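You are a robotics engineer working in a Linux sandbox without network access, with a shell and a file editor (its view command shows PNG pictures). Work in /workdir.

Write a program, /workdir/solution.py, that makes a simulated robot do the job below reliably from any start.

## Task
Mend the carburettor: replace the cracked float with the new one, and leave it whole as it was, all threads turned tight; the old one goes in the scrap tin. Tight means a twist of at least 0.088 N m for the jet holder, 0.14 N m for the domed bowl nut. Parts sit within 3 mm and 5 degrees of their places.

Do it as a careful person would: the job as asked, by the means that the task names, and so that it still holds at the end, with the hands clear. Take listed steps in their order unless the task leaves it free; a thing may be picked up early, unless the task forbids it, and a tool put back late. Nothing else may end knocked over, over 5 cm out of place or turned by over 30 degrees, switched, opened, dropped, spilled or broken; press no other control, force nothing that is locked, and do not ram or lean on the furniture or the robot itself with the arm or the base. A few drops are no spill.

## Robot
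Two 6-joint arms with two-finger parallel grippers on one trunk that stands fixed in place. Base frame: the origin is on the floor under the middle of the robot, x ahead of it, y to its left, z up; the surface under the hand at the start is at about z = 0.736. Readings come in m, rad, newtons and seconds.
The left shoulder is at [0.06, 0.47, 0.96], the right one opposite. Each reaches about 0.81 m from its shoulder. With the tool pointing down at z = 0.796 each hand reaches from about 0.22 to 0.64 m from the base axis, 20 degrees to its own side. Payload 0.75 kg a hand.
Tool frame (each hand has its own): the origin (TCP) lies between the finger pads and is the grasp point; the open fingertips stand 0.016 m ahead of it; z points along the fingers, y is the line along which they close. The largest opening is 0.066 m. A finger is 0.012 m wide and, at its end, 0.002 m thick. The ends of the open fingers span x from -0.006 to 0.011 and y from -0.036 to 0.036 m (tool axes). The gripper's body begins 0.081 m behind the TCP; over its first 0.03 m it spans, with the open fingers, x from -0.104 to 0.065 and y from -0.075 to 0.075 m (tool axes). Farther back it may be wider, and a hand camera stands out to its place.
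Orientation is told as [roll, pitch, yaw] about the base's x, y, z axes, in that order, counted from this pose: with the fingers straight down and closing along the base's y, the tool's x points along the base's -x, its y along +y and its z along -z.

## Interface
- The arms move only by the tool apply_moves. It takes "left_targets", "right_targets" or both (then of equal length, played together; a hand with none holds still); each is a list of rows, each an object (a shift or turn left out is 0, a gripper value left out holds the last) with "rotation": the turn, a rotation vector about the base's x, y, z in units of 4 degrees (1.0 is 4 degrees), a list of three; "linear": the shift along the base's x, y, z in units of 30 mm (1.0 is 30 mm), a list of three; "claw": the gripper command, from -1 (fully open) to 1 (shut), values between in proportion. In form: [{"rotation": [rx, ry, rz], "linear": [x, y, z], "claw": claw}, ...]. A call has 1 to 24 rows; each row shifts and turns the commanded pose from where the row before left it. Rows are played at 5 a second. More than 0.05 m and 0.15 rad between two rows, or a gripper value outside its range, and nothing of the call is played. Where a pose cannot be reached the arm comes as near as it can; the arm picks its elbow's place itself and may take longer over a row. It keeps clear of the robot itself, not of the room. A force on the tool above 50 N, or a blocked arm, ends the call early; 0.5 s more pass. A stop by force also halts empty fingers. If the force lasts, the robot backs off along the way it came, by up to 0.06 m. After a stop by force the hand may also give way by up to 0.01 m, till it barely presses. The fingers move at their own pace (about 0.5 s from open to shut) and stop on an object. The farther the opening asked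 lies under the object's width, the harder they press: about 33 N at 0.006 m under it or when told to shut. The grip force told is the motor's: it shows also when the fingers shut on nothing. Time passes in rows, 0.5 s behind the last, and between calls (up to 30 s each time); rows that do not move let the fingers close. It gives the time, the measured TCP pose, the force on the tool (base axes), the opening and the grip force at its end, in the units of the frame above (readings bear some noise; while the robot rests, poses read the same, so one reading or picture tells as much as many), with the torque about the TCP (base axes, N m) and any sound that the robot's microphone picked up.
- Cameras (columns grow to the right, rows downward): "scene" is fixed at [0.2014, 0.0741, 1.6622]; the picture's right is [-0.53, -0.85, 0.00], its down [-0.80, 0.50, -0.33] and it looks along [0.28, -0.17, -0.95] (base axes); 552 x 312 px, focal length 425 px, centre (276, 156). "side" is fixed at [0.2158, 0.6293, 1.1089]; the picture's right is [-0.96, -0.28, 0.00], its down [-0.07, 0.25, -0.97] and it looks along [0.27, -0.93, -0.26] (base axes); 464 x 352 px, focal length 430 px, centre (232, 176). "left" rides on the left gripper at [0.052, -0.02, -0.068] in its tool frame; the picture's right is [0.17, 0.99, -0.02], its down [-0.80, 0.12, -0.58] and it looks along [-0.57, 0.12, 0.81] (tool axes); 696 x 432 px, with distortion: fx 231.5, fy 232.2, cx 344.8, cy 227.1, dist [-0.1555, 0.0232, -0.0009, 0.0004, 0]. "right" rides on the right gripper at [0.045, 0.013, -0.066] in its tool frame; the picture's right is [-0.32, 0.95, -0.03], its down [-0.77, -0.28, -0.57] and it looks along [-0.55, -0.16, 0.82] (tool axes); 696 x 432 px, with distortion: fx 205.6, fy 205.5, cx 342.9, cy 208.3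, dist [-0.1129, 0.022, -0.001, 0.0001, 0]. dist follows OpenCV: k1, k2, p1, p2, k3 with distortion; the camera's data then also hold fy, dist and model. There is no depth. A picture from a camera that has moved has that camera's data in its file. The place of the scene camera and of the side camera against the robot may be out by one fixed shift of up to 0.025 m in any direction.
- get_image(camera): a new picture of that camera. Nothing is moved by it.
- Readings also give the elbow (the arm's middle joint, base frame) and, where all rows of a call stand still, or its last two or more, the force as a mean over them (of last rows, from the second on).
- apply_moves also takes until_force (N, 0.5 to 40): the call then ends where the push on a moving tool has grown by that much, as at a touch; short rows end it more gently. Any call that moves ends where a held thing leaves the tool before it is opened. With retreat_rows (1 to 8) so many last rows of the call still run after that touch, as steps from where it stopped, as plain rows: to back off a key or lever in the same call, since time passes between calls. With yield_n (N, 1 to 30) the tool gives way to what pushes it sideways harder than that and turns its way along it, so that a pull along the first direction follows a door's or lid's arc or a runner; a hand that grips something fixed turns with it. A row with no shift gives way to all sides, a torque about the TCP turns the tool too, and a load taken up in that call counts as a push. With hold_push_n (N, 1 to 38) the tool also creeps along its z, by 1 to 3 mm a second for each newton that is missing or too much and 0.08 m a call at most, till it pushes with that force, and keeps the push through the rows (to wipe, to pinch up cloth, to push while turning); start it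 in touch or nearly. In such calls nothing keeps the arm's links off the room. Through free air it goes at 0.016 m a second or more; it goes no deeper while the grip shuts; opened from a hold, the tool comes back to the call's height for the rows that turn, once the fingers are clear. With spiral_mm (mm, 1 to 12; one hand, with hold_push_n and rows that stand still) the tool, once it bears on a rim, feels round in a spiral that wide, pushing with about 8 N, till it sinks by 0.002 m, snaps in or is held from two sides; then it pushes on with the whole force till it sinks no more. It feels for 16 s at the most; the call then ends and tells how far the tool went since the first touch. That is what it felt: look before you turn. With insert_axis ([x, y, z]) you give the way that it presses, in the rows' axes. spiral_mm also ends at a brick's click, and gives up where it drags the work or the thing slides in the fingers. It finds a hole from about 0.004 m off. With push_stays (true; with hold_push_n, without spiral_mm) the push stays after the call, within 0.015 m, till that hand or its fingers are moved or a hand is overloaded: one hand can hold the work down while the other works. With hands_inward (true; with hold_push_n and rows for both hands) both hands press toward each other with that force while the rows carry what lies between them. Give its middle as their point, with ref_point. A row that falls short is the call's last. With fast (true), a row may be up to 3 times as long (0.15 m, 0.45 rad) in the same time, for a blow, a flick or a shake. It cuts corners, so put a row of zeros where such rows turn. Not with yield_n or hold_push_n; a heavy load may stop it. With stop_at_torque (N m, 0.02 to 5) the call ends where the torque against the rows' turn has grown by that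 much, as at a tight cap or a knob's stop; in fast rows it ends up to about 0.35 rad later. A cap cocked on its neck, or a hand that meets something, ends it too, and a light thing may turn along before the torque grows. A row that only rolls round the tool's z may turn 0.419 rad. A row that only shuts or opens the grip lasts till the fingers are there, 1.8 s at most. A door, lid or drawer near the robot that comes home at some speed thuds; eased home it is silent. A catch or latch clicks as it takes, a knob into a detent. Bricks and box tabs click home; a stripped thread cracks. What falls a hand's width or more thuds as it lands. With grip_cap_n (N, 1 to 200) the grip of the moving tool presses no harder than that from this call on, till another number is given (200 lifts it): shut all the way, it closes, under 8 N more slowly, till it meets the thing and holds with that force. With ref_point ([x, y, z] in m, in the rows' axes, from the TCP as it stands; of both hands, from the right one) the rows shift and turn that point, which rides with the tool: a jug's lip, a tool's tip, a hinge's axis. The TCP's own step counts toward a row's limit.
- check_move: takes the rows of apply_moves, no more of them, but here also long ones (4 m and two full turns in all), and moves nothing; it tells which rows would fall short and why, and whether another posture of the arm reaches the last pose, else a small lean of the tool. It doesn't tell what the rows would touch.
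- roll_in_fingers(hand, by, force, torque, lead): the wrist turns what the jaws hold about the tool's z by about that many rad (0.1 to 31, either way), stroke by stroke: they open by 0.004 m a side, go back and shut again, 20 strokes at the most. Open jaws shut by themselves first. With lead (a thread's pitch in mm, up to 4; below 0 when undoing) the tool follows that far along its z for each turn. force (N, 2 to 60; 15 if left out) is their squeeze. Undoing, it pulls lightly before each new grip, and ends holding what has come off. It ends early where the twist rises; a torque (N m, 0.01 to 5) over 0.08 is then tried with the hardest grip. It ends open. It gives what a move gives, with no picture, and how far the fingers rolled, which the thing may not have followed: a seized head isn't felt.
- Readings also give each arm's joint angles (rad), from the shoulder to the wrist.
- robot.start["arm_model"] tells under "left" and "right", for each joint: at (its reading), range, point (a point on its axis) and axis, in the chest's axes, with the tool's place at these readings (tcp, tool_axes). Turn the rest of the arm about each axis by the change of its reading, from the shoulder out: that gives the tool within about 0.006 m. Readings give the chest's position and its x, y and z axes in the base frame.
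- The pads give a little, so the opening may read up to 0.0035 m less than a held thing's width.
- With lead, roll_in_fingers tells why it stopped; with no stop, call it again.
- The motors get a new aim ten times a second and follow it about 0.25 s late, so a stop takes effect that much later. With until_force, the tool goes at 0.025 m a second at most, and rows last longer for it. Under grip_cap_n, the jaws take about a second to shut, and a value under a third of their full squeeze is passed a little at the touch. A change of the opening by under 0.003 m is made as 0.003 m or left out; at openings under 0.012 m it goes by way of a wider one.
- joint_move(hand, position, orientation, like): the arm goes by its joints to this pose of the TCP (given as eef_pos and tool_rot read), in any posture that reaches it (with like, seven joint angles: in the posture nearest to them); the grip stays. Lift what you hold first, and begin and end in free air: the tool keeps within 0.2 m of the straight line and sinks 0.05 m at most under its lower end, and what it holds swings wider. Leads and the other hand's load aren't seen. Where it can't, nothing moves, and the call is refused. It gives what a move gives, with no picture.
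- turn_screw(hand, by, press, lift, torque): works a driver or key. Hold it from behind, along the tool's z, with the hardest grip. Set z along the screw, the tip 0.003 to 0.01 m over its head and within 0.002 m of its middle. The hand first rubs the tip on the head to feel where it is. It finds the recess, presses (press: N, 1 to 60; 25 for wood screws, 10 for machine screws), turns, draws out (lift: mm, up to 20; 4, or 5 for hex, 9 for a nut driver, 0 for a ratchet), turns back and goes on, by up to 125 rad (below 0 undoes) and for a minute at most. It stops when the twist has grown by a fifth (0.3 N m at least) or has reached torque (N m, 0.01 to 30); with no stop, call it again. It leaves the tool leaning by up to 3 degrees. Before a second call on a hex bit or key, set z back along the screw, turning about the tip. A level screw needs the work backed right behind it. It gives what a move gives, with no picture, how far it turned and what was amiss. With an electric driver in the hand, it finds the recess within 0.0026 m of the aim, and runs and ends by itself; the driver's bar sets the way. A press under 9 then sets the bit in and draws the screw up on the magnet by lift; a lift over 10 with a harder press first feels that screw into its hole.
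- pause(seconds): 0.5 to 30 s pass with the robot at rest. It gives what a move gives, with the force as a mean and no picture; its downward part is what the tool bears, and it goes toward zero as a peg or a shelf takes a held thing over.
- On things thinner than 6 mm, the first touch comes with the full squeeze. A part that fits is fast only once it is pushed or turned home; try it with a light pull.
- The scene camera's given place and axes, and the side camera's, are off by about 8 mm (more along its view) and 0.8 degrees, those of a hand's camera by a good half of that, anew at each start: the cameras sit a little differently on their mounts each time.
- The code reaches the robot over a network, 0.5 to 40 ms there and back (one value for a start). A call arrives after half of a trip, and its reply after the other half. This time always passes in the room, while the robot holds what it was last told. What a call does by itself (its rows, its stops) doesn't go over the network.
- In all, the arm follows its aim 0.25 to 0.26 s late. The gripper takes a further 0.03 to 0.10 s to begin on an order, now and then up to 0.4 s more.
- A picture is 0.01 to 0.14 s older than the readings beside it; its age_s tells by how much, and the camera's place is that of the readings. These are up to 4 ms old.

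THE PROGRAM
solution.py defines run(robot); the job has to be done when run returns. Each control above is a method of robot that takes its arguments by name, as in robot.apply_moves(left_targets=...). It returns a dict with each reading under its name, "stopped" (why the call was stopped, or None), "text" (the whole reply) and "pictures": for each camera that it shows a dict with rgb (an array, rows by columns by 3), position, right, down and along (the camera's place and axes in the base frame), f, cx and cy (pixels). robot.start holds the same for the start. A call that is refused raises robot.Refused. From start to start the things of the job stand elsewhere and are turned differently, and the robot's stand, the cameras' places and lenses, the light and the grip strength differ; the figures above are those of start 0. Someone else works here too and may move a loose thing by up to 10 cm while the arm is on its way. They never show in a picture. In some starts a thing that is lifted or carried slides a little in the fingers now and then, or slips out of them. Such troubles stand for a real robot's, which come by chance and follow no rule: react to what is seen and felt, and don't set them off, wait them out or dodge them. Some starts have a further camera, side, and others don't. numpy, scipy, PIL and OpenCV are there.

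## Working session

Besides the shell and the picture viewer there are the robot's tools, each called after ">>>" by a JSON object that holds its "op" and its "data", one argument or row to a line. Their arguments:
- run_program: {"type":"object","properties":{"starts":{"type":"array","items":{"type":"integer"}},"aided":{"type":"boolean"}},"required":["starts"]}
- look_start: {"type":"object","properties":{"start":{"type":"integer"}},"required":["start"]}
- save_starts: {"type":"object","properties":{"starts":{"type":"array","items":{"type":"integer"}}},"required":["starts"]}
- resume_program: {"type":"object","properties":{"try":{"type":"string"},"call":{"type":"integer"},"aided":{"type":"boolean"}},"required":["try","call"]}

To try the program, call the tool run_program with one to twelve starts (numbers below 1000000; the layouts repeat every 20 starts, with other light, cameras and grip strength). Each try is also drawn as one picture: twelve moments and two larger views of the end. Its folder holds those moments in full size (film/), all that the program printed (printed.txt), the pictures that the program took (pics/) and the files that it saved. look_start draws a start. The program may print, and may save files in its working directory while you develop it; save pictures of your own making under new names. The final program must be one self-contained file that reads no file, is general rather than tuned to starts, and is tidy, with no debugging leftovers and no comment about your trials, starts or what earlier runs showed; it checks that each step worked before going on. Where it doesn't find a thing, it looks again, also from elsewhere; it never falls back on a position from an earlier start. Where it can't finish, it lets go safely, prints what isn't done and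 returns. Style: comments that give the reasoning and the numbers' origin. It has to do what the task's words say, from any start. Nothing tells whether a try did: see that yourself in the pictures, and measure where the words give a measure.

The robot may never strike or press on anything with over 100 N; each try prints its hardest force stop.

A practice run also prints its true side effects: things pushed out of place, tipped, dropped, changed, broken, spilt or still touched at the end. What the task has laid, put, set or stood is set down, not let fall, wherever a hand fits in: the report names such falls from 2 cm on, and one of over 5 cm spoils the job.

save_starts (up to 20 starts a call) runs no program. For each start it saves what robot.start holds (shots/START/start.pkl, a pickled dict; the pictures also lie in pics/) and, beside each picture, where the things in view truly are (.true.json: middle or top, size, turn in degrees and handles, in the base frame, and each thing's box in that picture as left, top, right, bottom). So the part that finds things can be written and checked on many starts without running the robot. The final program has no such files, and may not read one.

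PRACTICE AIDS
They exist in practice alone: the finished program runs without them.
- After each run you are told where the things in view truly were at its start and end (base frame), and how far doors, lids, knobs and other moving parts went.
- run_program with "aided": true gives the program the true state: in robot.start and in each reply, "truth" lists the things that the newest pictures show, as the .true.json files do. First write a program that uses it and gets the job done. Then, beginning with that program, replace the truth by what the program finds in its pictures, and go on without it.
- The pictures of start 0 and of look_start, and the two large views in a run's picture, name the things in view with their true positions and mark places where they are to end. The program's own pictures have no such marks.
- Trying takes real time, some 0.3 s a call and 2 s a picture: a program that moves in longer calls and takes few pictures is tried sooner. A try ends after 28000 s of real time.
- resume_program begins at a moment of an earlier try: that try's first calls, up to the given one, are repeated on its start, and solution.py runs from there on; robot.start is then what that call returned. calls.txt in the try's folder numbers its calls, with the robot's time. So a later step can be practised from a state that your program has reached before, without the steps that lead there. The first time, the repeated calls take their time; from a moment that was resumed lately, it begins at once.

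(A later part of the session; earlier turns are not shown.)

View /tmp/a.png

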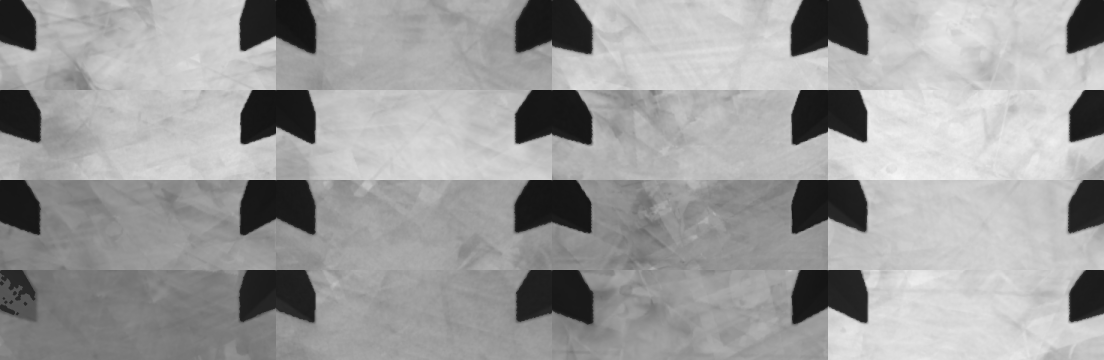

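```bash
cd /workdir && ls && wc -l src/* && cat src/10_core.py src/20_arm.py
```

```text
base.py
build.py
calls.py
dev_head.py
dev_tail.py
fitm.py
lib.py
mont.py
off.py
old_vision.py
pics
runs
sfm.py
shots
solution.py
src
start0
t_b.py
t_cal.py
t_f.py
t_fit.py
t_g.py
t_o.py
t_p.py
t_r.py
t_v.py
tab.py
ut.py
x1.py
x_common.py
  139 src/10_core.py
  192 src/20_arm.py
  188 src/30_calib.py
  182 src/40_vision.py
   47 src/50_parts.py
  490 src/60_job.py
 1238 total
import itertools

import cv2
import numpy as np
from scipy import ndimage
from scipy.linalg import block_diag
from scipy.optimize import least_squares
from scipy.sparse import coo_matrix
from scipy.sparse.csgraph import connected_components
from scipy.spatial.transform import Rotation

UP = np.array([0.0, 0.0, 1.0])
LEVEL = np.array([1.0, 1.0, 0.0])           # keeps the level part of a vector
FINGERS_DOWN = np.diag([-1.0, 1.0, -1.0])   # tool axes at roll = pitch = yaw = 0
MOVING = [0, 1, 3, 4, 5, 6]                 # the third of the seven listed joints is fixed
TIP = 0.014                                 # fingertips ahead of the TCP, as the hand cameras show them
FULL_OPENING = 0.066                        # robot's data
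TABLE_ABOUT = 0.736                         # robot's data; only a first guess, the cameras measure it


class Trouble(Exception):
    """A step that could not be done, even after its retries."""


class Slipped(Trouble):
    """The fingers no longer hold their load."""


def turn(vector):
    return cv2.Rodrigues(np.asarray(vector, float))[0]


def turn_between(start, end):
    return Rotation.from_matrix(end @ start.T).as_rotvec()


def norm(vector):
    return np.linalg.norm(vector, axis=-1)


def unit(vector):
    return vector / norm(vector)[..., None]


# ---------------------------------------------------------------- geometry

class Kinematics:
    """The chain described by robot.start["arm_model"], in the base frame."""

    def __init__(self, start, side):
        model = start["arm_model"][side]
        chest, chest_axes = np.array(start["chest position"]), np.array(start["chest axes"])
        self.rest = np.array(model["at"])[MOVING]
        self.limits = np.array(model["range"])[MOVING]
        self.points = chest + np.array(model["point"])[MOVING] @ chest_axes
        self.axes = unit(np.array(model["axis"])[MOVING] @ chest_axes)
        self.tcp = chest + np.array(model["tcp"]) @ chest_axes
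        self.tool = Rotation.from_matrix((np.array(model["tool_axes"]) @ chest_axes).T).as_matrix()
        self.shoulder, self.origin = self.points[1], np.zeros(3)

    def move(self, shift):
        """Shift the whole chain; origin keeps where the frame of the readings then lies."""
        self.points, self.tcp, self.origin = self.points + shift, self.tcp + shift, self.origin + shift

    def chain(self, q):
        """TCP position, tool axes and Jacobian at the joint angles q."""
        R, t, axes, points = np.eye(3), np.zeros(3), [], []
        for axis, point, angle in zip(self.axes, self.points, q - self.rest):
            axes.append(R @ axis)
            points.append(R @ point + t)
            step = turn(axis * angle)
            t, R = t + R @ (point - step @ point), R @ step
        p, axes = R @ self.tcp + t, np.array(axes)
        return p, R @ self.tool, np.vstack([np.cross(axes, p - np.array(points)).T, axes.T])

    def pose(self, q):
        return self.chain(q)[:2]

    def allows(self, q):
        """Whether these angles are in range and clear of the straight wrist, where the arm would flip."""
        return bool(np.all((q > self.limits[:, 0]) & (q < self.limits[:, 1])) and q[4] > 0.15)

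    def solve(self, p, R, seed):
        """Joint angles nearest to seed for a pose, or None where it is out of reach."""
        q = np.array(seed, float)
        for _ in range(40):
            at, axes, J = self.chain(q)
            error = np.r_[p - at, turn_between(axes, R)]
            if np.abs(error).max() < 1e-6:
                return q
            step = np.linalg.solve(J.T @ J + 1e-6 * np.eye(6), J.T @ error)
            q += step * min(1.0, 0.4 / np.abs(step).max())
            q[2] = max(q[2], 0.01)          # the elbow never bends backwards
        return None

    def posture(self, p, R):
        """Joint angles for a pose with the elbow up and the wrist unflipped, or None."""
        heading = np.arctan2(*(p - self.shoulder)[1::-1])
        across = R[:, 1] @ turn(UP * heading)
        return self.solve(p, R, [heading, 0.4, 1.4, 0.0, 1.3, np.arctan2(across[0], across[1])])


class View:
    """A picture with its camera's place (C) and axes (columns of R: right, down, along)."""

    def __init__(self, picture):
        self.rgb = picture["rgb"]
        self.K = np.array([[picture["f"], 0, picture["cx"]],
                           [0, picture.get("fy", picture["f"]), picture["cy"]], [0, 0, 1.0]])
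        self.dist = np.array(picture.get("dist", np.zeros(5)), float)
        self.C = np.array(picture["position"], float)
        axes = np.array([picture["right"], picture["down"], picture["along"]])
        self.R = Rotation.from_matrix(axes.T).as_matrix()

    def project(self, points):
        """Pixels of points; those behind or far beside the lens land outside the picture."""
        local = (np.asarray(points) - self.C) @ self.R
        depth = np.maximum(local[..., 2], 1e-4)
        x, y = local[..., 0] / depth, local[..., 1] / depth
        k1, k2, p1, p2, k3 = self.dist
        r2 = np.minimum(x * x + y * y, 9.0)
        gain = 1 + r2 * (k1 + r2 * (k2 + r2 * k3))
        u = x * gain + 2 * p1 * x * y + p2 * (r2 + 2 * x * x)
        v = y * gain + p1 * (r2 + 2 * y * y) + 2 * p2 * x * y
        pixels = np.stack([u, v], -1) * np.diag(self.K)[:2] + self.K[:2, 2]
        return np.where((r2 < 9.0)[..., None], pixels, -1000.0)

    def undistort(self, pixels):
        pixels = np.array(pixels, float).reshape(-1, 1, 2)
        return cv2.undistortPointsIter(pixels, self.K, self.dist, None, None, (3, 60, 1e-9))[:, 0]

    def rays(self, pixels):
        flat = self.undistort(pixels)
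        return unit(np.c_[flat, np.ones(len(flat))] @ self.R.T)

    def on_level(self, pixels, z):
        rays = self.rays(pixels)
        return self.C + rays * (z - self.C[2]) / rays[:, 2:]

# ---------------------------------------------------------------- one arm

class Arm:
    """One arm, moved in joint space so that each joint's friction can be allowed for.

    q and R are the true joint angles and tool axes: the readings plus the calibrated offsets.
    p is the point that is steered: between the fingertips, or the underside of what they hold.
    """

    # How far each joint trails its aim (rad): half the hysteresis seen when it is swept to and fro.
    PLAY = np.array([0.003, 0.014, 0.006, 0.003, 0.002, 0.002])
    # Joint travel (rad) that counts as one unit of cost in a fine correction; the sticky shoulder is spared.
    EASE = np.array([0.02, 0.004, 0.02, 0.008, 0.012, 0.03])
    STIFFNESS = 1500.0                      # N for each metre that the aim lies below what the tool bears on

    def __init__(self, robot, side):
        self.robot, self.side = robot, side
        self.kin = Kinematics(robot.start, side)
        self.offsets, self.tip, self.table = np.zeros(6), TIP, None
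        self.load, self.point = None, np.zeros(3)
        self.take(robot.start)
        self.aim = self.motors              # what the motors are told, as joint angles
        self.slack = np.zeros(6)            # -1..1: on which side of its play each joint stands
        camera = View(robot.start["pictures"][side])
        self.mount = self.R.T @ (camera.C - self.p), self.R.T @ camera.R
        self.carry(None)

    def take(self, reply):
        """Keep the readings of a reply."""
        read = {key[len(self.side) + 1:]: value for key, value in reply.items()
                if key.startswith(self.side + "_")}
        coarse = np.array(read["joint angles"])[MOVING]
        # The pose is told to 0.1 mm, finer than the joint angles are.
        axes = Rotation.from_euler("xyz", read["tool_rot"]).as_matrix() @ FINGERS_DOWN
        fine = self.kin.solve(self.kin.origin + read["eef_pos"], axes, coarse)
        self.motors = coarse if fine is None else fine
        self.q = self.motors + self.offsets
        self.tcp, self.R = self.kin.pose(self.q)
        self.p = self.tcp + self.R @ self.point
        self.width, self.squeeze = read["gripper_width"], read["grip_force"]
        self.force, self.moment = np.array(read["contact_force"]), np.array(read["moment"])
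        self.reply = reply
        DEV.took(self)  #dev
        return reply

    def carry(self, part):
        """From now on steer this part, which the fingers have centred between them (None: the fingertips)."""
        self.load = part
        self.point = UP * self.tip if part is None else self.R.T @ (part.place - self.tcp) * [1, 0, 1]
        self.p = self.tcp + self.R @ self.point

    def look(self):
        view = View(self.robot.get_image(camera=self.side)["pictures"][self.side])
        view.motors = self.motors
        view.C, view.R = self.tcp + self.R @ self.mount[0], self.R @ self.mount[1]
        solids = [self.tcp + corners @ self.R.T for corners in finger_solids(self.width)]
        if self.load:
            solids.append(self.p + circles([(self.load.radius + 0.002, h) for h in (0, self.load.height)]))
        view.hidden = cover(view, solids)
        DEV.view(view, self)  #dev
        return view

    def attitude(self, place, spin=0.0, lean=0.0):
        """Tool axes over a place. At spin 0 the fingers close across the arm and lean points them outward;
        they always close along a level line, so a part keeps level under any spin."""
        heading = np.arctan2(*(place - self.kin.shoulder)[1::-1])
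        return turn(UP * (heading + spin)) @ turn([0, -lean, 0]) @ FINGERS_DOWN

    def posture(self, p, R):
        return self.kin.posture(p - R @ self.point, R)

    def play(self, steps, opening=None, rest=1, **options):
        """Play rows for each step of the joints' aims, then rest rows; tells why it was stopped."""
        if not all(self.kin.allows(self.aim + sum(steps[:n + 1])) for n in range(len(steps))):
            raise Trouble("the %s arm would leave its joints' range" % self.side)
        rows, (p, R) = [], self.kin.pose(self.aim)
        for step in steps:
            self.aim = self.aim + step
            self.slack = np.clip(self.slack + step / self.PLAY, -1, 1)
            p_next, R_next = self.kin.pose(self.aim)
            shift, rotation = p_next - p, turn_between(R, R_next)
            parts = int(max(norm(shift) / 0.048, norm(rotation) / (0.3 if "fast" in options else 0.145))) + 1
            rows += [{"linear": (shift / parts / 0.03).tolist(),
                      "rotation": (np.degrees(rotation) / parts / 4).tolist()} for _ in range(parts)]
            p, R = p_next, R_next
        rows += [{"linear": [0, 0, 0]} for _ in range(rest)]
        if opening is not None:
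            rows[0]["claw"] = float(np.clip(1 - 2 * opening / FULL_OPENING, -1, 1))
        for first in range(0, len(rows), 24):
            targets = {self.side + "_targets": rows[first:first + 24]}
            if self.take(self.robot.apply_moves(**targets, **options))["stopped"]:
                self.aim, self.slack = self.motors, np.zeros(6)     # a stop makes the measured pose the aim
                DEV.note("STOP", self.reply["stopped"])  #dev
                break
        if np.abs(self.aim - self.motors).max() > 0.3:
            self.aim = self.motors
            raise Trouble("the %s arm did not follow its command" % self.side)
        if self.load and self.width < self.load.width - 0.005:      # the pads give 3.5 mm at most
            raise Slipped("the %s slipped out of the fingers" % self.load.name)
        return self.reply["stopped"]

    def jump(self, p, R):
        """Go by the joints. The order is absolute, so the aim is exactly known afterwards."""
        q = self.posture(p, R)
        self.aim, self.slack = q - self.offsets, np.sign(q - self.q)
        p, R = self.kin.pose(self.aim)
        angles = Rotation.from_matrix(R @ FINGERS_DOWN).as_euler("xyz")
        self.take(self.robot.joint_move(hand=self.side, position=(p - self.kin.origin).tolist(),
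                                        orientation=angles.tolist(), like=np.insert(self.aim, 2, 0).tolist()))

    def glide(self, p, R, pace=0.02, **options):
        """Go in a straight line, pace metres a row; the wrist rolls the way that stays in its range."""
        goal = self.posture(p, R)
        if goal is None:
            raise Trouble("the %s arm cannot reach %s" % (self.side, np.round(p, 3)))
        roll = goal[5] - self.q[5]
        shift, swing = p - self.p, turn_between(self.R, R @ turn(-roll * UP))
        count = int(max(norm(shift) / pace, (norm(swing) + abs(roll)) / 0.135)) + 1
        steps, q, slack = [], self.q, self.slack
        for part in np.arange(1, count + 1) / count:
            axes = turn(part * swing) @ self.R @ turn(part * roll * UP)
            last, q = q, self.kin.solve(self.p + part * shift - axes @ self.point, axes, q)
            if q is None:
                raise Trouble("the %s arm has no straight way to %s" % (self.side, np.round(p, 3)))
            # A joint that reverses gets its play taken up as it sets off.
            before, slack = slack, np.clip(slack + (q - last) / (0.6 * self.PLAY), -1, 1)
            steps.append(q - last + self.PLAY * (slack - before))
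        return self.play(steps, **options)

    def roll(self, angle, **options):
        """Turn the last joint alone; seen from above, a positive angle is clockwise and tightens."""
        pieces = int(abs(angle) / 2) + 1
        return self.play(pieces * [np.r_[np.zeros(5), angle / pieces]], **options)

    def nudge(self, shift, R):
        """One small correction that puts position before orientation (0.2 mm weighs as 0.25 degrees)."""
        lead = (self.kin.pose(self.aim)[0] - self.kin.pose(self.motors)[0]) * LEVEL
        if norm(lead) > 0.006:              # something holds the tool: about 3 N sideways is enough
            shift = shift - unit(lead) * max(shift @ unit(lead), 0)
        weight = np.repeat([1 / 0.0002, 1 / 0.0044], 3)
        J = self.kin.chain(self.q)[2]
        J[:3] += np.cross(J[3:].T, self.p - self.tcp).T
        J, wish = J * weight[:, None], np.r_[shift, 0.4 * turn_between(self.R, R)] * weight
        return self.play([np.linalg.solve(J.T @ J + np.diag(self.EASE ** -2), J.T @ wish)])

    def settle(self, p, R, within=0.0006, height=0.0015):
        """Correct by halves (whole corrections overshoot) until that near, sideways and in height."""
        for _ in range(25):
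            error = p - self.p
            if (norm(error[:2]) < within and abs(error[2]) < max(height, within)
                    and norm(turn_between(self.R, R)) < max(0.012, 8 * within)):
                return True
            self.nudge(0.5 * error, R)
        return False

    def steady(self, **options):
        """Rest with the shoulder's and elbow's aims mid-play, where the motors' jitter cannot shift them."""
        return self.play([-0.6 * self.PLAY * self.slack * [0, 1, 1, 0, 0, 0]], rest=2, **options)

    def creep(self, p, R, step=0.002, limit=3.5):
        """Go up or down to p in small corrected steps. False if more than limit newtons resist."""
        way, dragging, resisted = np.sign(p[2] - self.p[2]), [2.0], 0
        for _ in range(int(2 * abs(p[2] - self.p[2]) / step) + 40):
            error, before = p - self.p, self.p[2]
            if way * error[2] < 0.0005:
                return True
            stride = min(step * np.clip(1.6 - norm(error[:2]) / 0.0012, 0.4, 1), max(0.7 * abs(error[2]), 0.0008))
            self.nudge(0.5 * error * LEVEL + way * stride * UP, R)
            push = -way * self.force[2]
            if way * (self.p[2] - before) > 0.0008:
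                dragging.append(min(push, 5.0))                 # what friction alone makes the force read
            excess = push - np.median(dragging)
            resisted = resisted + 1 if excess > limit else 0
            if resisted >= 2 or excess > 2.5 * limit:
                break
        return False

    def bear(self, force, R):
        """Press down with about that force on what the tool rests on or grips."""
        start = self.p[2]
        for _ in range(12):
            excess = self.force[2] - force
            if abs(excess) < 1.5 or abs(self.p[2] - start) > 0.001:
                break
            self.nudge(UP * np.clip(0.8 * excess / self.STIFFNESS, -0.004, 0.004), R)

    def grip(self, force):
        self.play([], opening=0, rest=4, grip_cap_n=force)

    def release(self, opening):
        self.carry(None)
        self.play([], opening=opening, rest=2)
```

```bash
cd /workdir && cat src/30_calib.py src/40_vision.py
```

```text
# ---------------------------------------------------------------- self-calibration

def feature_tracks(views):
    """View number, point number and undistorted place of SIFT points that three or more views agree on."""
    sift = cv2.SIFT_create(1500, contrastThreshold=0.006, edgeThreshold=12, enable_precise_upscale=True)
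    places, looks = [], []
    for view in views:
        grey = cv2.cvtColor(view.rgb, cv2.COLOR_RGB2GRAY)
        keys, descriptors = sift.detectAndCompute(grey, (~view.hidden).astype(np.uint8))
        places.append(view.undistort([key.pt for key in keys]))
        looks.append(np.sqrt(descriptors / descriptors.sum(1, keepdims=True)))
    first = np.cumsum([0] + [len(flat) for flat in places])
    links = []
    for i, j in itertools.combinations(range(len(views)), 2):
        gap = 1 - looks[i] @ looks[j].T
        nearest = np.partition(gap, 1, axis=1)
        a = np.flatnonzero(nearest[:, 0] < 0.62 * nearest[:, 1])      # Lowe's ratio, squared
        b = gap[a].argmin(1)
        if len(a) >= 20:
            _, fits = cv2.findEssentialMat(places[i][a], places[j][b], np.eye(3), cv2.RANSAC, 0.99, 0.004)
            if fits is not None and fits.sum() >= 16:
                links += zip(first[i] + a[fits[:, 0] > 0], first[j] + b[fits[:, 0] > 0])
    if len(links) < 200:
        raise Trouble("the hand camera shows too little detail to calibrate the arm")
    graph = coo_matrix((np.ones(len(links)), tuple(np.array(links).T)), shape=(first[-1],) * 2)
    track = connected_components(graph, directed=False)[1]
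    seen_in = np.repeat(np.arange(len(views)), np.diff(first))
    counts = np.zeros((track.max() + 1, len(views)))
    np.add.at(counts, (track, seen_in), 1)
    keep = ((counts.sum(1) >= 3) & (counts.max(1) == 1))[track]
    return seen_in[keep], np.unique(track[keep], return_inverse=True)[1], np.vstack(places)[keep]


def meet(origins, rays, groups):
    """For each group of rays, the point nearest to all of them."""
    across = np.eye(3) - rays[:, :, None] * rays[:, None, :]
    A, b = np.zeros((groups.max() + 1, 3, 3)) + 1e-9 * np.eye(3), np.zeros((groups.max() + 1, 3, 1))
    np.add.at(A, groups, across)
    np.add.at(b, groups, across @ origins[:, :, None])
    return np.linalg.solve(A, b)[:, :, 0]


class Landmarks:
    """Feature points seen in several views, and what they say about the cameras' poses."""

    def __init__(self, views):
        self.views = views
        cam, point, flat = feature_tracks(views)
        C, R = np.array([v.C for v in views])[cam], np.array([v.R for v in views])[cam]
        rays = unit(np.einsum("nij,nj->ni", R, np.c_[flat, np.ones(len(flat))]))
        sight = meet(C, rays, point)[point] - C
        # Keep points 0.12 to 0.9 m away whose rays meet within the 6 degrees that the readings may be off.
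        odd = (np.sum(unit(sight) * rays, 1) < np.cos(0.1)) | (norm(sight) < 0.12) | (norm(sight) > 0.9)
        keep = np.bincount(point, odd)[point] == 0
        self.cam, self.flat = cam[keep], flat[keep]
        self.point = np.unique(point[keep], return_inverse=True)[1]
        self.X = meet(C[keep], rays[keep], self.point)

    def equations(self, tolerance):
        """Normal equations in each camera's shift and turn, the points eliminated (Schur complement)."""
        views, cam, point, n = self.views, self.cam, self.point, len(self.views)
        C, R = np.array([v.C for v in views])[cam], np.array([v.R for v in views])[cam]
        to_pixels = views[0].K[0, 0] / (1 + 0.25 * np.sum(self.flat ** 2, 1))     # the lens shrinks the rim
        for _ in range(3):                                  # the points follow the cameras first
            sight = self.X[point] - C
            local = np.einsum("nji,nj->ni", R, sight)
            seen = local[:, :2] / local[:, 2:]
            miss = (seen - self.flat) * to_pixels[:, None]
            weight = 1 / 0.3 / np.hypot(1, norm(miss) / tolerance)                # SIFT is good to 0.3 px
            lens = np.dstack([np.tile(np.eye(2), (len(cam), 1, 1)), -seen])
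            JX = lens @ R.transpose(0, 2, 1) * (weight * to_pixels / local[:, 2])[:, None, None]
            JC = np.dstack([-JX, np.cross(JX, sight[:, None])])
            r = (miss * weight[:, None])[:, :, None]
            U, gC = np.zeros((n, 6, 6)), np.zeros((n, 6, 1))
            V, gX = np.zeros((len(self.X), 3, 3)) + 100 * np.eye(3), np.zeros((len(self.X), 3, 1))
            for total, index, A, B in ((U, cam, JC, JC), (gC, cam, JC, r), (V, point, JX, JX), (gX, point, JX, r)):
                np.add.at(total, index, A.transpose(0, 2, 1) @ B)
            self.X = self.X - np.linalg.solve(V, gX)[:, :, 0]
        self.miss = np.median(norm(miss))
        W = np.zeros((len(self.X), n, 6, 3))
        W[point, cam] = JC.transpose(0, 2, 1) @ JX
        W = W.reshape(len(self.X), 6 * n, 3)
        WV = W @ np.linalg.inv(V)
        return block_diag(*U) - np.tensordot(WV, W, ([0, 2], [0, 2])), gC.ravel() - (WV @ gX).sum(0)[:, 0]


def level_grid(low, high, step, z):
    """Points of a level plane; rows run along x and columns along y."""
    x, y = np.meshgrid(np.arange(low[0], high[0], step), np.arange(low[1], high[1], step), indexing="ij")
    return np.dstack([x, y, np.full_like(x, z)])


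def blur(image, sigma):
    return cv2.GaussianBlur(np.asarray(image, np.float32), (0, 0), sigma)


def grain(views, grid):
    """Each view's wood grain laid onto a level grid, the others' mean, and how well the two agree locally."""
    def near(image):
        return cv2.blur(image, (17, 17))

    layers = []
    for view in views:
        pixels = view.project(grid).astype(np.float32)
        shade = np.log(cv2.remap(cv2.cvtColor(view.rgb, cv2.COLOR_RGB2GRAY), pixels, None, cv2.INTER_LINEAR) + 5.0)
        free = cv2.erode(cv2.remap((~view.hidden).astype(np.uint8), pixels, None, cv2.INTER_NEAREST), np.ones((9, 9)))
        fine = (blur(shade, 0.8) - blur(shade, 2.2)) * free          # leaves out the arm's soft shadows
        layers.append(fine / np.sqrt(near(fine * fine) + 1e-6))
    layers = np.array(layers)
    others = (layers.sum(0) - layers) / np.maximum((layers != 0).sum(0) - 1, 1).astype(np.float32)
    agreement = [near(a * b) / np.sqrt(near(a * a) * near(b * b) + 0.01) * (a != 0) for a, b in zip(layers, others)]
    return layers, others, np.array(agreement)


def grain_equations(views, grid):
    """Normal equations in each camera's shift and turn that bring the table's grain to match."""
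    layers, others, agreement = grain(views, grid)
    weights = np.clip((agreement - 0.45) / 0.35, 0, 1) / 5          # about 5 cells share one sample of noise
    used = (weights > 0).sum(0) >= 2
    weights, residuals, J = weights[:, used], layers[:, used], []
    residuals = residuals - (weights * residuals).sum(0) / weights.sum(0)
    for view, other in zip(views, others):
        sight = grid[used] - view.C
        slope = np.dstack(np.gradient(other, grid[1, 0, 0] - grid[0, 0, 0]))[used]
        push = np.c_[slope, -np.sum(slope * sight[:, :2], 1) / sight[:, 2]]
        J.append(-np.c_[push, np.cross(sight, push)])
    weighted = [j * w[:, None] for j, w in zip(J, weights)]
    shared = np.hstack(weighted) / np.sqrt(weights.sum(0))[:, None]
    H = block_diag(*[a.T @ j for a, j in zip(weighted, J)]) - shared.T @ shared
    return H, np.concatenate([r @ a for a, r in zip(weighted, residuals)])


def calibrate(arm, views):
    """Find the joints' zero offsets, the camera's mount and the table's height from one hand's views.

    The unknowns x are 6 offsets, the mount's shift and turn, the table's height and, for each view,
    a small shift and turn that stand for the readings' noise. Their spreads follow the robot's data.
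    Feature points (mostly on the leaflet) tie the views together; the level table gives the vertical.
    """
    n = len(views)
    # The gripper rides with the camera: besides the fingers, it is what stays dark in most views.
    brightness = np.percentile([view.rgb.max(2) for view in views], 60, axis=0)
    gripper = ndimage.binary_dilation(views[0].hidden | (brightness < 0.5 * np.percentile(brightness, 75)), iterations=5)
    for view in views:
        view.hidden = gripper
    spread = np.r_[0.003, 0.02, 0.02, [0.06] * 3, [0.006] * 6, 10, ([2e-4] * 3 + [8e-4] * 3) * n]
    x = np.zeros(len(spread))
    places = np.array([view.C[:2] for view in views])
    corners = places.min(0) - [0.02, 0.15], places.max(0) + [0.28, 0.15]

    def mount(x):
        return arm.mount[0] + x[6:9], turn(x[9:12]) @ arm.mount[1]

    def cameras(x):
        place, axes = mount(x)
        poses = [(*arm.kin.pose(view.motors + x[:6]), e) for view, e in zip(views, x[13:].reshape(n, 6))]
        return (np.array([p + R @ place + e[:3] for p, R, e in poses]),
                np.array([turn(e[3:]) @ R @ axes for p, R, e in poses]))

    def match(z):
        return np.maximum(grain(views, level_grid(*corners, 0.003, z))[2] - 0.4, 0).sum()

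    landmarks = Landmarks(views)
    for sweep in range(26):
        C, R = cameras(x)
        for view, place, axes in zip(views, C, R):
            view.C, view.R = place, axes
        M = np.c_[np.zeros((6 * n, 13)), np.eye(6 * n)]         # how the cameras move with x
        for k in range(12):
            C2, R2 = cameras(x + 1e-5 * (np.arange(len(x)) == k))
            M[:, k] = np.c_[C2 - C, Rotation.from_matrix(R2 @ R.transpose(0, 2, 1)).as_rotvec()].ravel() / 1e-5
        H, g = landmarks.equations(max(0.4, 8 * 0.7 ** sweep))  # the tolerance for outliers narrows
        H, g = M.T @ H @ M + np.diag(spread ** -2.0), g @ M + x / spread ** 2
        if sweep == 12:
            x[12] = max(TABLE_ABOUT + np.arange(-0.036, 0.041, 0.004), key=match)
        if sweep >= 12:
            M[2::6, 12] = -1                                    # a higher table is the same as lower cameras
            H_table, g_table = grain_equations(views, level_grid(*corners, 0.002, x[12]))
            H, g = H + M.T @ H_table @ M, g + g_table @ M
        x = x - np.linalg.solve(H, g)
        DEV.sweep(sweep, x, H)  #dev
    DEV.calibrated(arm, x, landmarks, H)  #dev
    if landmarks.miss > 0.8:
        raise Trouble("the calibration of the %s arm does not fit its pictures" % arm.side)
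    arm.offsets, arm.mount, arm.table = x[:6], mount(x), x[12]
    arm.take(arm.reply)


# ---------------------------------------------------------------- finding things

# Slices through a finger, measured in the hand camera: z, least x, greatest x, thickness.
FINGER = [(0.0155, -0.003, 0.009, 0.005), (0.0, -0.008, 0.014, 0.016), (-0.02, -0.014, 0.019, 0.030),
          (-0.04, -0.020, 0.024, 0.040), (-0.06, -0.026, 0.026, 0.045)]


def tint(view, a, b):
    """Log ratio of two colour channels: it does not change with the light's strength."""
    return np.log((view.rgb[..., a] + np.float32(12)) / (view.rgb[..., b] + np.float32(12)))


def sample(image, pixels):
    pixels = np.asarray(pixels, np.float32)
    return cv2.remap(image, pixels, None, cv2.INTER_LINEAR, borderValue=(np.nan,) * 4)


def laid(views, images, grid):
    """The views' mean of some measure over a grid of points, and how many views see each point."""
    layers = np.array([sample(np.where(v.hidden, np.float32(np.nan), i), v.project(grid)) for v, i in zip(views, images)])
    seen = np.isfinite(layers).sum(0)
    return (np.nansum(layers, 0) / np.maximum(seen, 1)).astype(np.float32), seen


def ring_mean(image, inner, outer):
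    reach = np.arange(-int(outer), int(outer) + 1)
    radius = np.hypot(reach[:, None], reach)
    kernel = ((radius >= inner) & (radius <= outer)).astype(np.float32)
    return cv2.filter2D(image, -1, kernel / kernel.sum())


def find_carburettor(views, table):
    """The washer's place: a warm spot (brass, red) amid bare steel, 0.137 m above a blue foot."""
    step, low, high = 0.002, (0.2, -0.35), (0.62, 0.35)
    warmth = [tint(view, 0, 2) for view in views]
    blue, _ = laid(views, [np.clip(-w / 0.25, 0, 1) for w in warmth], level_grid(low, high, step, table + 0.01))
    best = (0, None)
    for z in table + np.arange(0.119, 0.156, 0.006):
        grid = level_grid(low, high, step, z)
        warm, seen = laid(views, [np.clip(w, 0.1, 1.0) for w in warmth], grid)
        spot = np.maximum(ring_mean(warm, 0, 0.009 / step) - ring_mean(warm, 0.015 / step, 0.022 / step), 0)
        score = spot * np.minimum(ring_mean(blue, 0.02 / step, 0.05 / step) / 0.1, 1) * (seen >= 3)
        if score.max() > best[0]:
            best = score.max(), grid.reshape(-1, 3)[score.argmax()]
            DEV.score(score)  #dev
    return best


def find_tin(views, centre, radius, size):
    """Centre and yaw of the red rectangle near centre, and how well it fits (0 to 1)."""
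    step = 0.002
    redness = [np.clip((tint(view, 0, 1) - 0.62) / 0.12, -1, 1) for view in views]      # wood is under 0.45
    grid = level_grid(centre[:2] - radius - 0.08, centre[:2] + radius + 0.08, step, centre[2])
    # Under the tin, the pictures are red both at the foot's and at the rim's height.
    red = np.minimum(laid(views, redness, grid)[0], laid(views, redness, grid + UP * size[2])[0])
    cells, best = level_grid((-0.08, -0.08), (0.081, 0.081), step, 0), (0, None, 0)
    for yaw in np.radians(np.arange(0, 180, 6)):
        beyond = (np.abs(cells @ turn(UP * yaw)) - size / 2)[..., :2].max(2)
        kernel = np.where(beyond < 0, 1.0, -0.5 * (beyond < 0.01))
        score = cv2.filter2D(red, -1, kernel / np.abs(kernel).sum()) * (norm(grid - centre) <= radius)
        if score.max() > best[0]:
            best = score.max(), grid.reshape(-1, 3)[score.argmax()], yaw
    return best


def bare_table(views, table):
    """Points of the table, and how far each is from anything that is not bare wood at the table's level."""
    step = 0.002
    grid = level_grid((0.1, -0.8), (0.7, 0.8), step, table)
    bare = np.sort(grain(views, grid)[2], axis=0)[-2] > 0.45
    bare = blur(bare, 4) > 0.5
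    DEV.keep("bare", bare)  #dev
    room = ndimage.distance_transform_edt(np.pad(bare, 1))[1:-1, 1:-1] * step
    return grid[::5, ::5].reshape(-1, 3), room[::5, ::5].ravel()


def circles(rings, count=36):
    """Points of level circles given as (radius, height)."""
    angle = np.arange(count) * 2 * np.pi / count
    return np.vstack([np.c_[r * np.cos(angle), r * np.sin(angle), np.full(count, h)] for r, h in rings])


def cover(view, solids):
    """Mask of what convex solids, given by their corners, hide in a view."""
    mask = np.zeros(view.rgb.shape[:2], np.uint8)
    for corners in solids:
        pixels = view.project(corners)
        cv2.fillConvexPoly(mask, cv2.convexHull(pixels[pixels[:, 0] > -999].round().astype(np.int32)), 1)
    return mask > 0


def finger_solids(width):
    """The two fingers in the tool frame, as short pieces because the lens bends straight edges."""
    slices = [np.array([(x, side * (width / 2 + y), z) for x in (x0, x1) for y in (-0.0005, thick)])
              for side in (-1, 1) for z, x0, x1, thick in FINGER]
    return [np.vstack(slices[n:n + 2]) for n in range(len(slices)) if (n + 1) % len(FINGER)]


def measure(view, quality):
    """A picture of one quality, scaled so that a clear edge is a step of about 1."""
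    red, green, blue = np.moveaxis(np.log(blur(view.rgb, 0.6) + 12), 2, 0)
    image = {"red": lambda: (red - green) / 0.3,
             "brass": lambda: ((red + green) / 2 - blue) / 0.4,
             "not red": lambda: (2 * green - red - blue) / 0.6,
             "grey": lambda: (blue - red) / 0.2,
             "light": lambda: blue / 0.4,
             "dark": lambda: -red / 0.4,
             "any": lambda: np.dstack([green, 2.5 * (red - green), 2.5 * (blue - green)]) / 0.4}[quality]()
    image[view.hidden] = np.nan
    return image


ROUND = circles([(1, 0)], 48)


def silhouette(view, centres, rings, facing):
    """For solids of stacked rings at these centres: the outline's points and whether each one is used.

    facing is the range of the cosine between a point's outward direction and the way to the camera.
    """
    radius, height = np.transpose(rings)
    to_camera = view.C - centres
    toward = to_camera @ ROUND.T
    growth = to_camera[:, 2, None, None] / (to_camera[:, 2, None, None] - height)
    ring = np.argmax(growth * radius - (growth - 1) * toward[:, :, None], axis=2)
    points = centres[:, None] + radius[ring][:, :, None] * ROUND + height[ring][:, :, None] * UP
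    cosine = toward / (norm(to_camera[:, :2])[:, None] + 1e-9)
    return points, (cosine >= facing[0]) & (cosine <= facing[1])


def search(views, rims, centre, radius, step=0.0012):
    """Places within radius of centre, and how well the rims fit the pictures there (0 to 1)."""
    places = level_grid(centre[:2] - radius, centre[:2] + radius, step, centre[2]).reshape(-1, 3)
    places = places[norm(places - centre) <= radius]
    total, count = np.zeros((2, len(places)))
    for view, (rings, quality, facing) in itertools.product(views, rims):
        image = measure(view, quality)
        for some in np.array_split(np.arange(len(places)), len(places) // 8000 + 1):
            points, used = silhouette(view, places[some], rings, facing)
            points, used, outward = points[:, ::2], used[:, ::2], ROUND[::2] * 1.2 * step
            fall = sample(image, view.project(points - outward)) - sample(image, view.project(points + outward))
            fall = np.where(used, np.clip(norm(fall) - 0.15 if fall.ndim == 3 else fall, -1, 1), np.nan)
            total[some] += np.nansum(fall, 1) / np.maximum(used.sum(1), 1)
            count[some] += np.isfinite(fall).sum(1) / np.maximum(used.sum(1), 1)
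    return places, total / np.maximum(count, len(rims) * max(0.7, 0.3 * len(views)))


def fit(views, rims, centre, spread, reach=0.003):
    """Move and widen the rims till they lie where the pictures fall off most steeply.

    spread tells how well x, y, z and the radius are known beforehand.
    Gives the centre and the share of the visible outline that lies on an edge.
    """
    images = [[measure(view, quality) for _, quality, _ in rims] for view in views]
    x, spread = np.zeros(4), np.array(spread)
    for narrowing in (1, 0.7, 0.5, 0.35, 0.35):
        rows = []
        for view, pictures in zip(views, images):
            pixel = norm(centre - view.C) / view.K[0, 0]
            span = max(2.5, narrowing * reach / pixel)
            along = np.arange(-span - 1, span + 1.01, 0.125) * pixel
            for (rings, _, facing), image in zip(rims, pictures):
                (points,), (used,) = silhouette(view, (centre + x[:3])[None], rings, facing)
                line = sample(image, view.project(points[:, None] + (x[3] + along)[:, None] * ROUND[:, None]))
                fall = line[:, :-16] - line[:, 16:]
                fall = norm(fall) if fall.ndim == 3 else fall
                used = used & np.isfinite(fall[:, fall.shape[1] // 2])
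                fall = np.nan_to_num(fall)
                edge = along[fall.argmax(1) + 8]
                sight = view.C - points
                J = np.c_[ROUND[:, :2], -np.sum(sight * ROUND, 1) / sight[:, 2], np.ones(len(ROUND))]
                rows.append(np.c_[J / pixel, (edge + J @ x) / pixel, np.clip(fall.max(1) / 0.6, 0, 1),
                                  np.full(len(J), 0.4 * span)][used])
                DEV.rim(view, points[used], ROUND[used], x[3], edge[used], fall.max(1)[used], narrowing)  #dev
        rows = np.vstack(rows)
        J, (seen, strength, tolerance) = rows[:, :4], rows[:, 4:].T
        for _ in range(4):
            weight = (strength / (1 + ((seen - J @ x) / tolerance) ** 2)) ** 2
            x = np.linalg.solve(J.T * weight @ J + np.diag(spread ** -2.0), J.T * weight @ seen)
    DEV.fitted(x)  #dev
    return centre + x[:3], np.sum((np.abs(seen - J @ x) < 1.5) & (strength > 0.4)) / max(len(J), 8)
```

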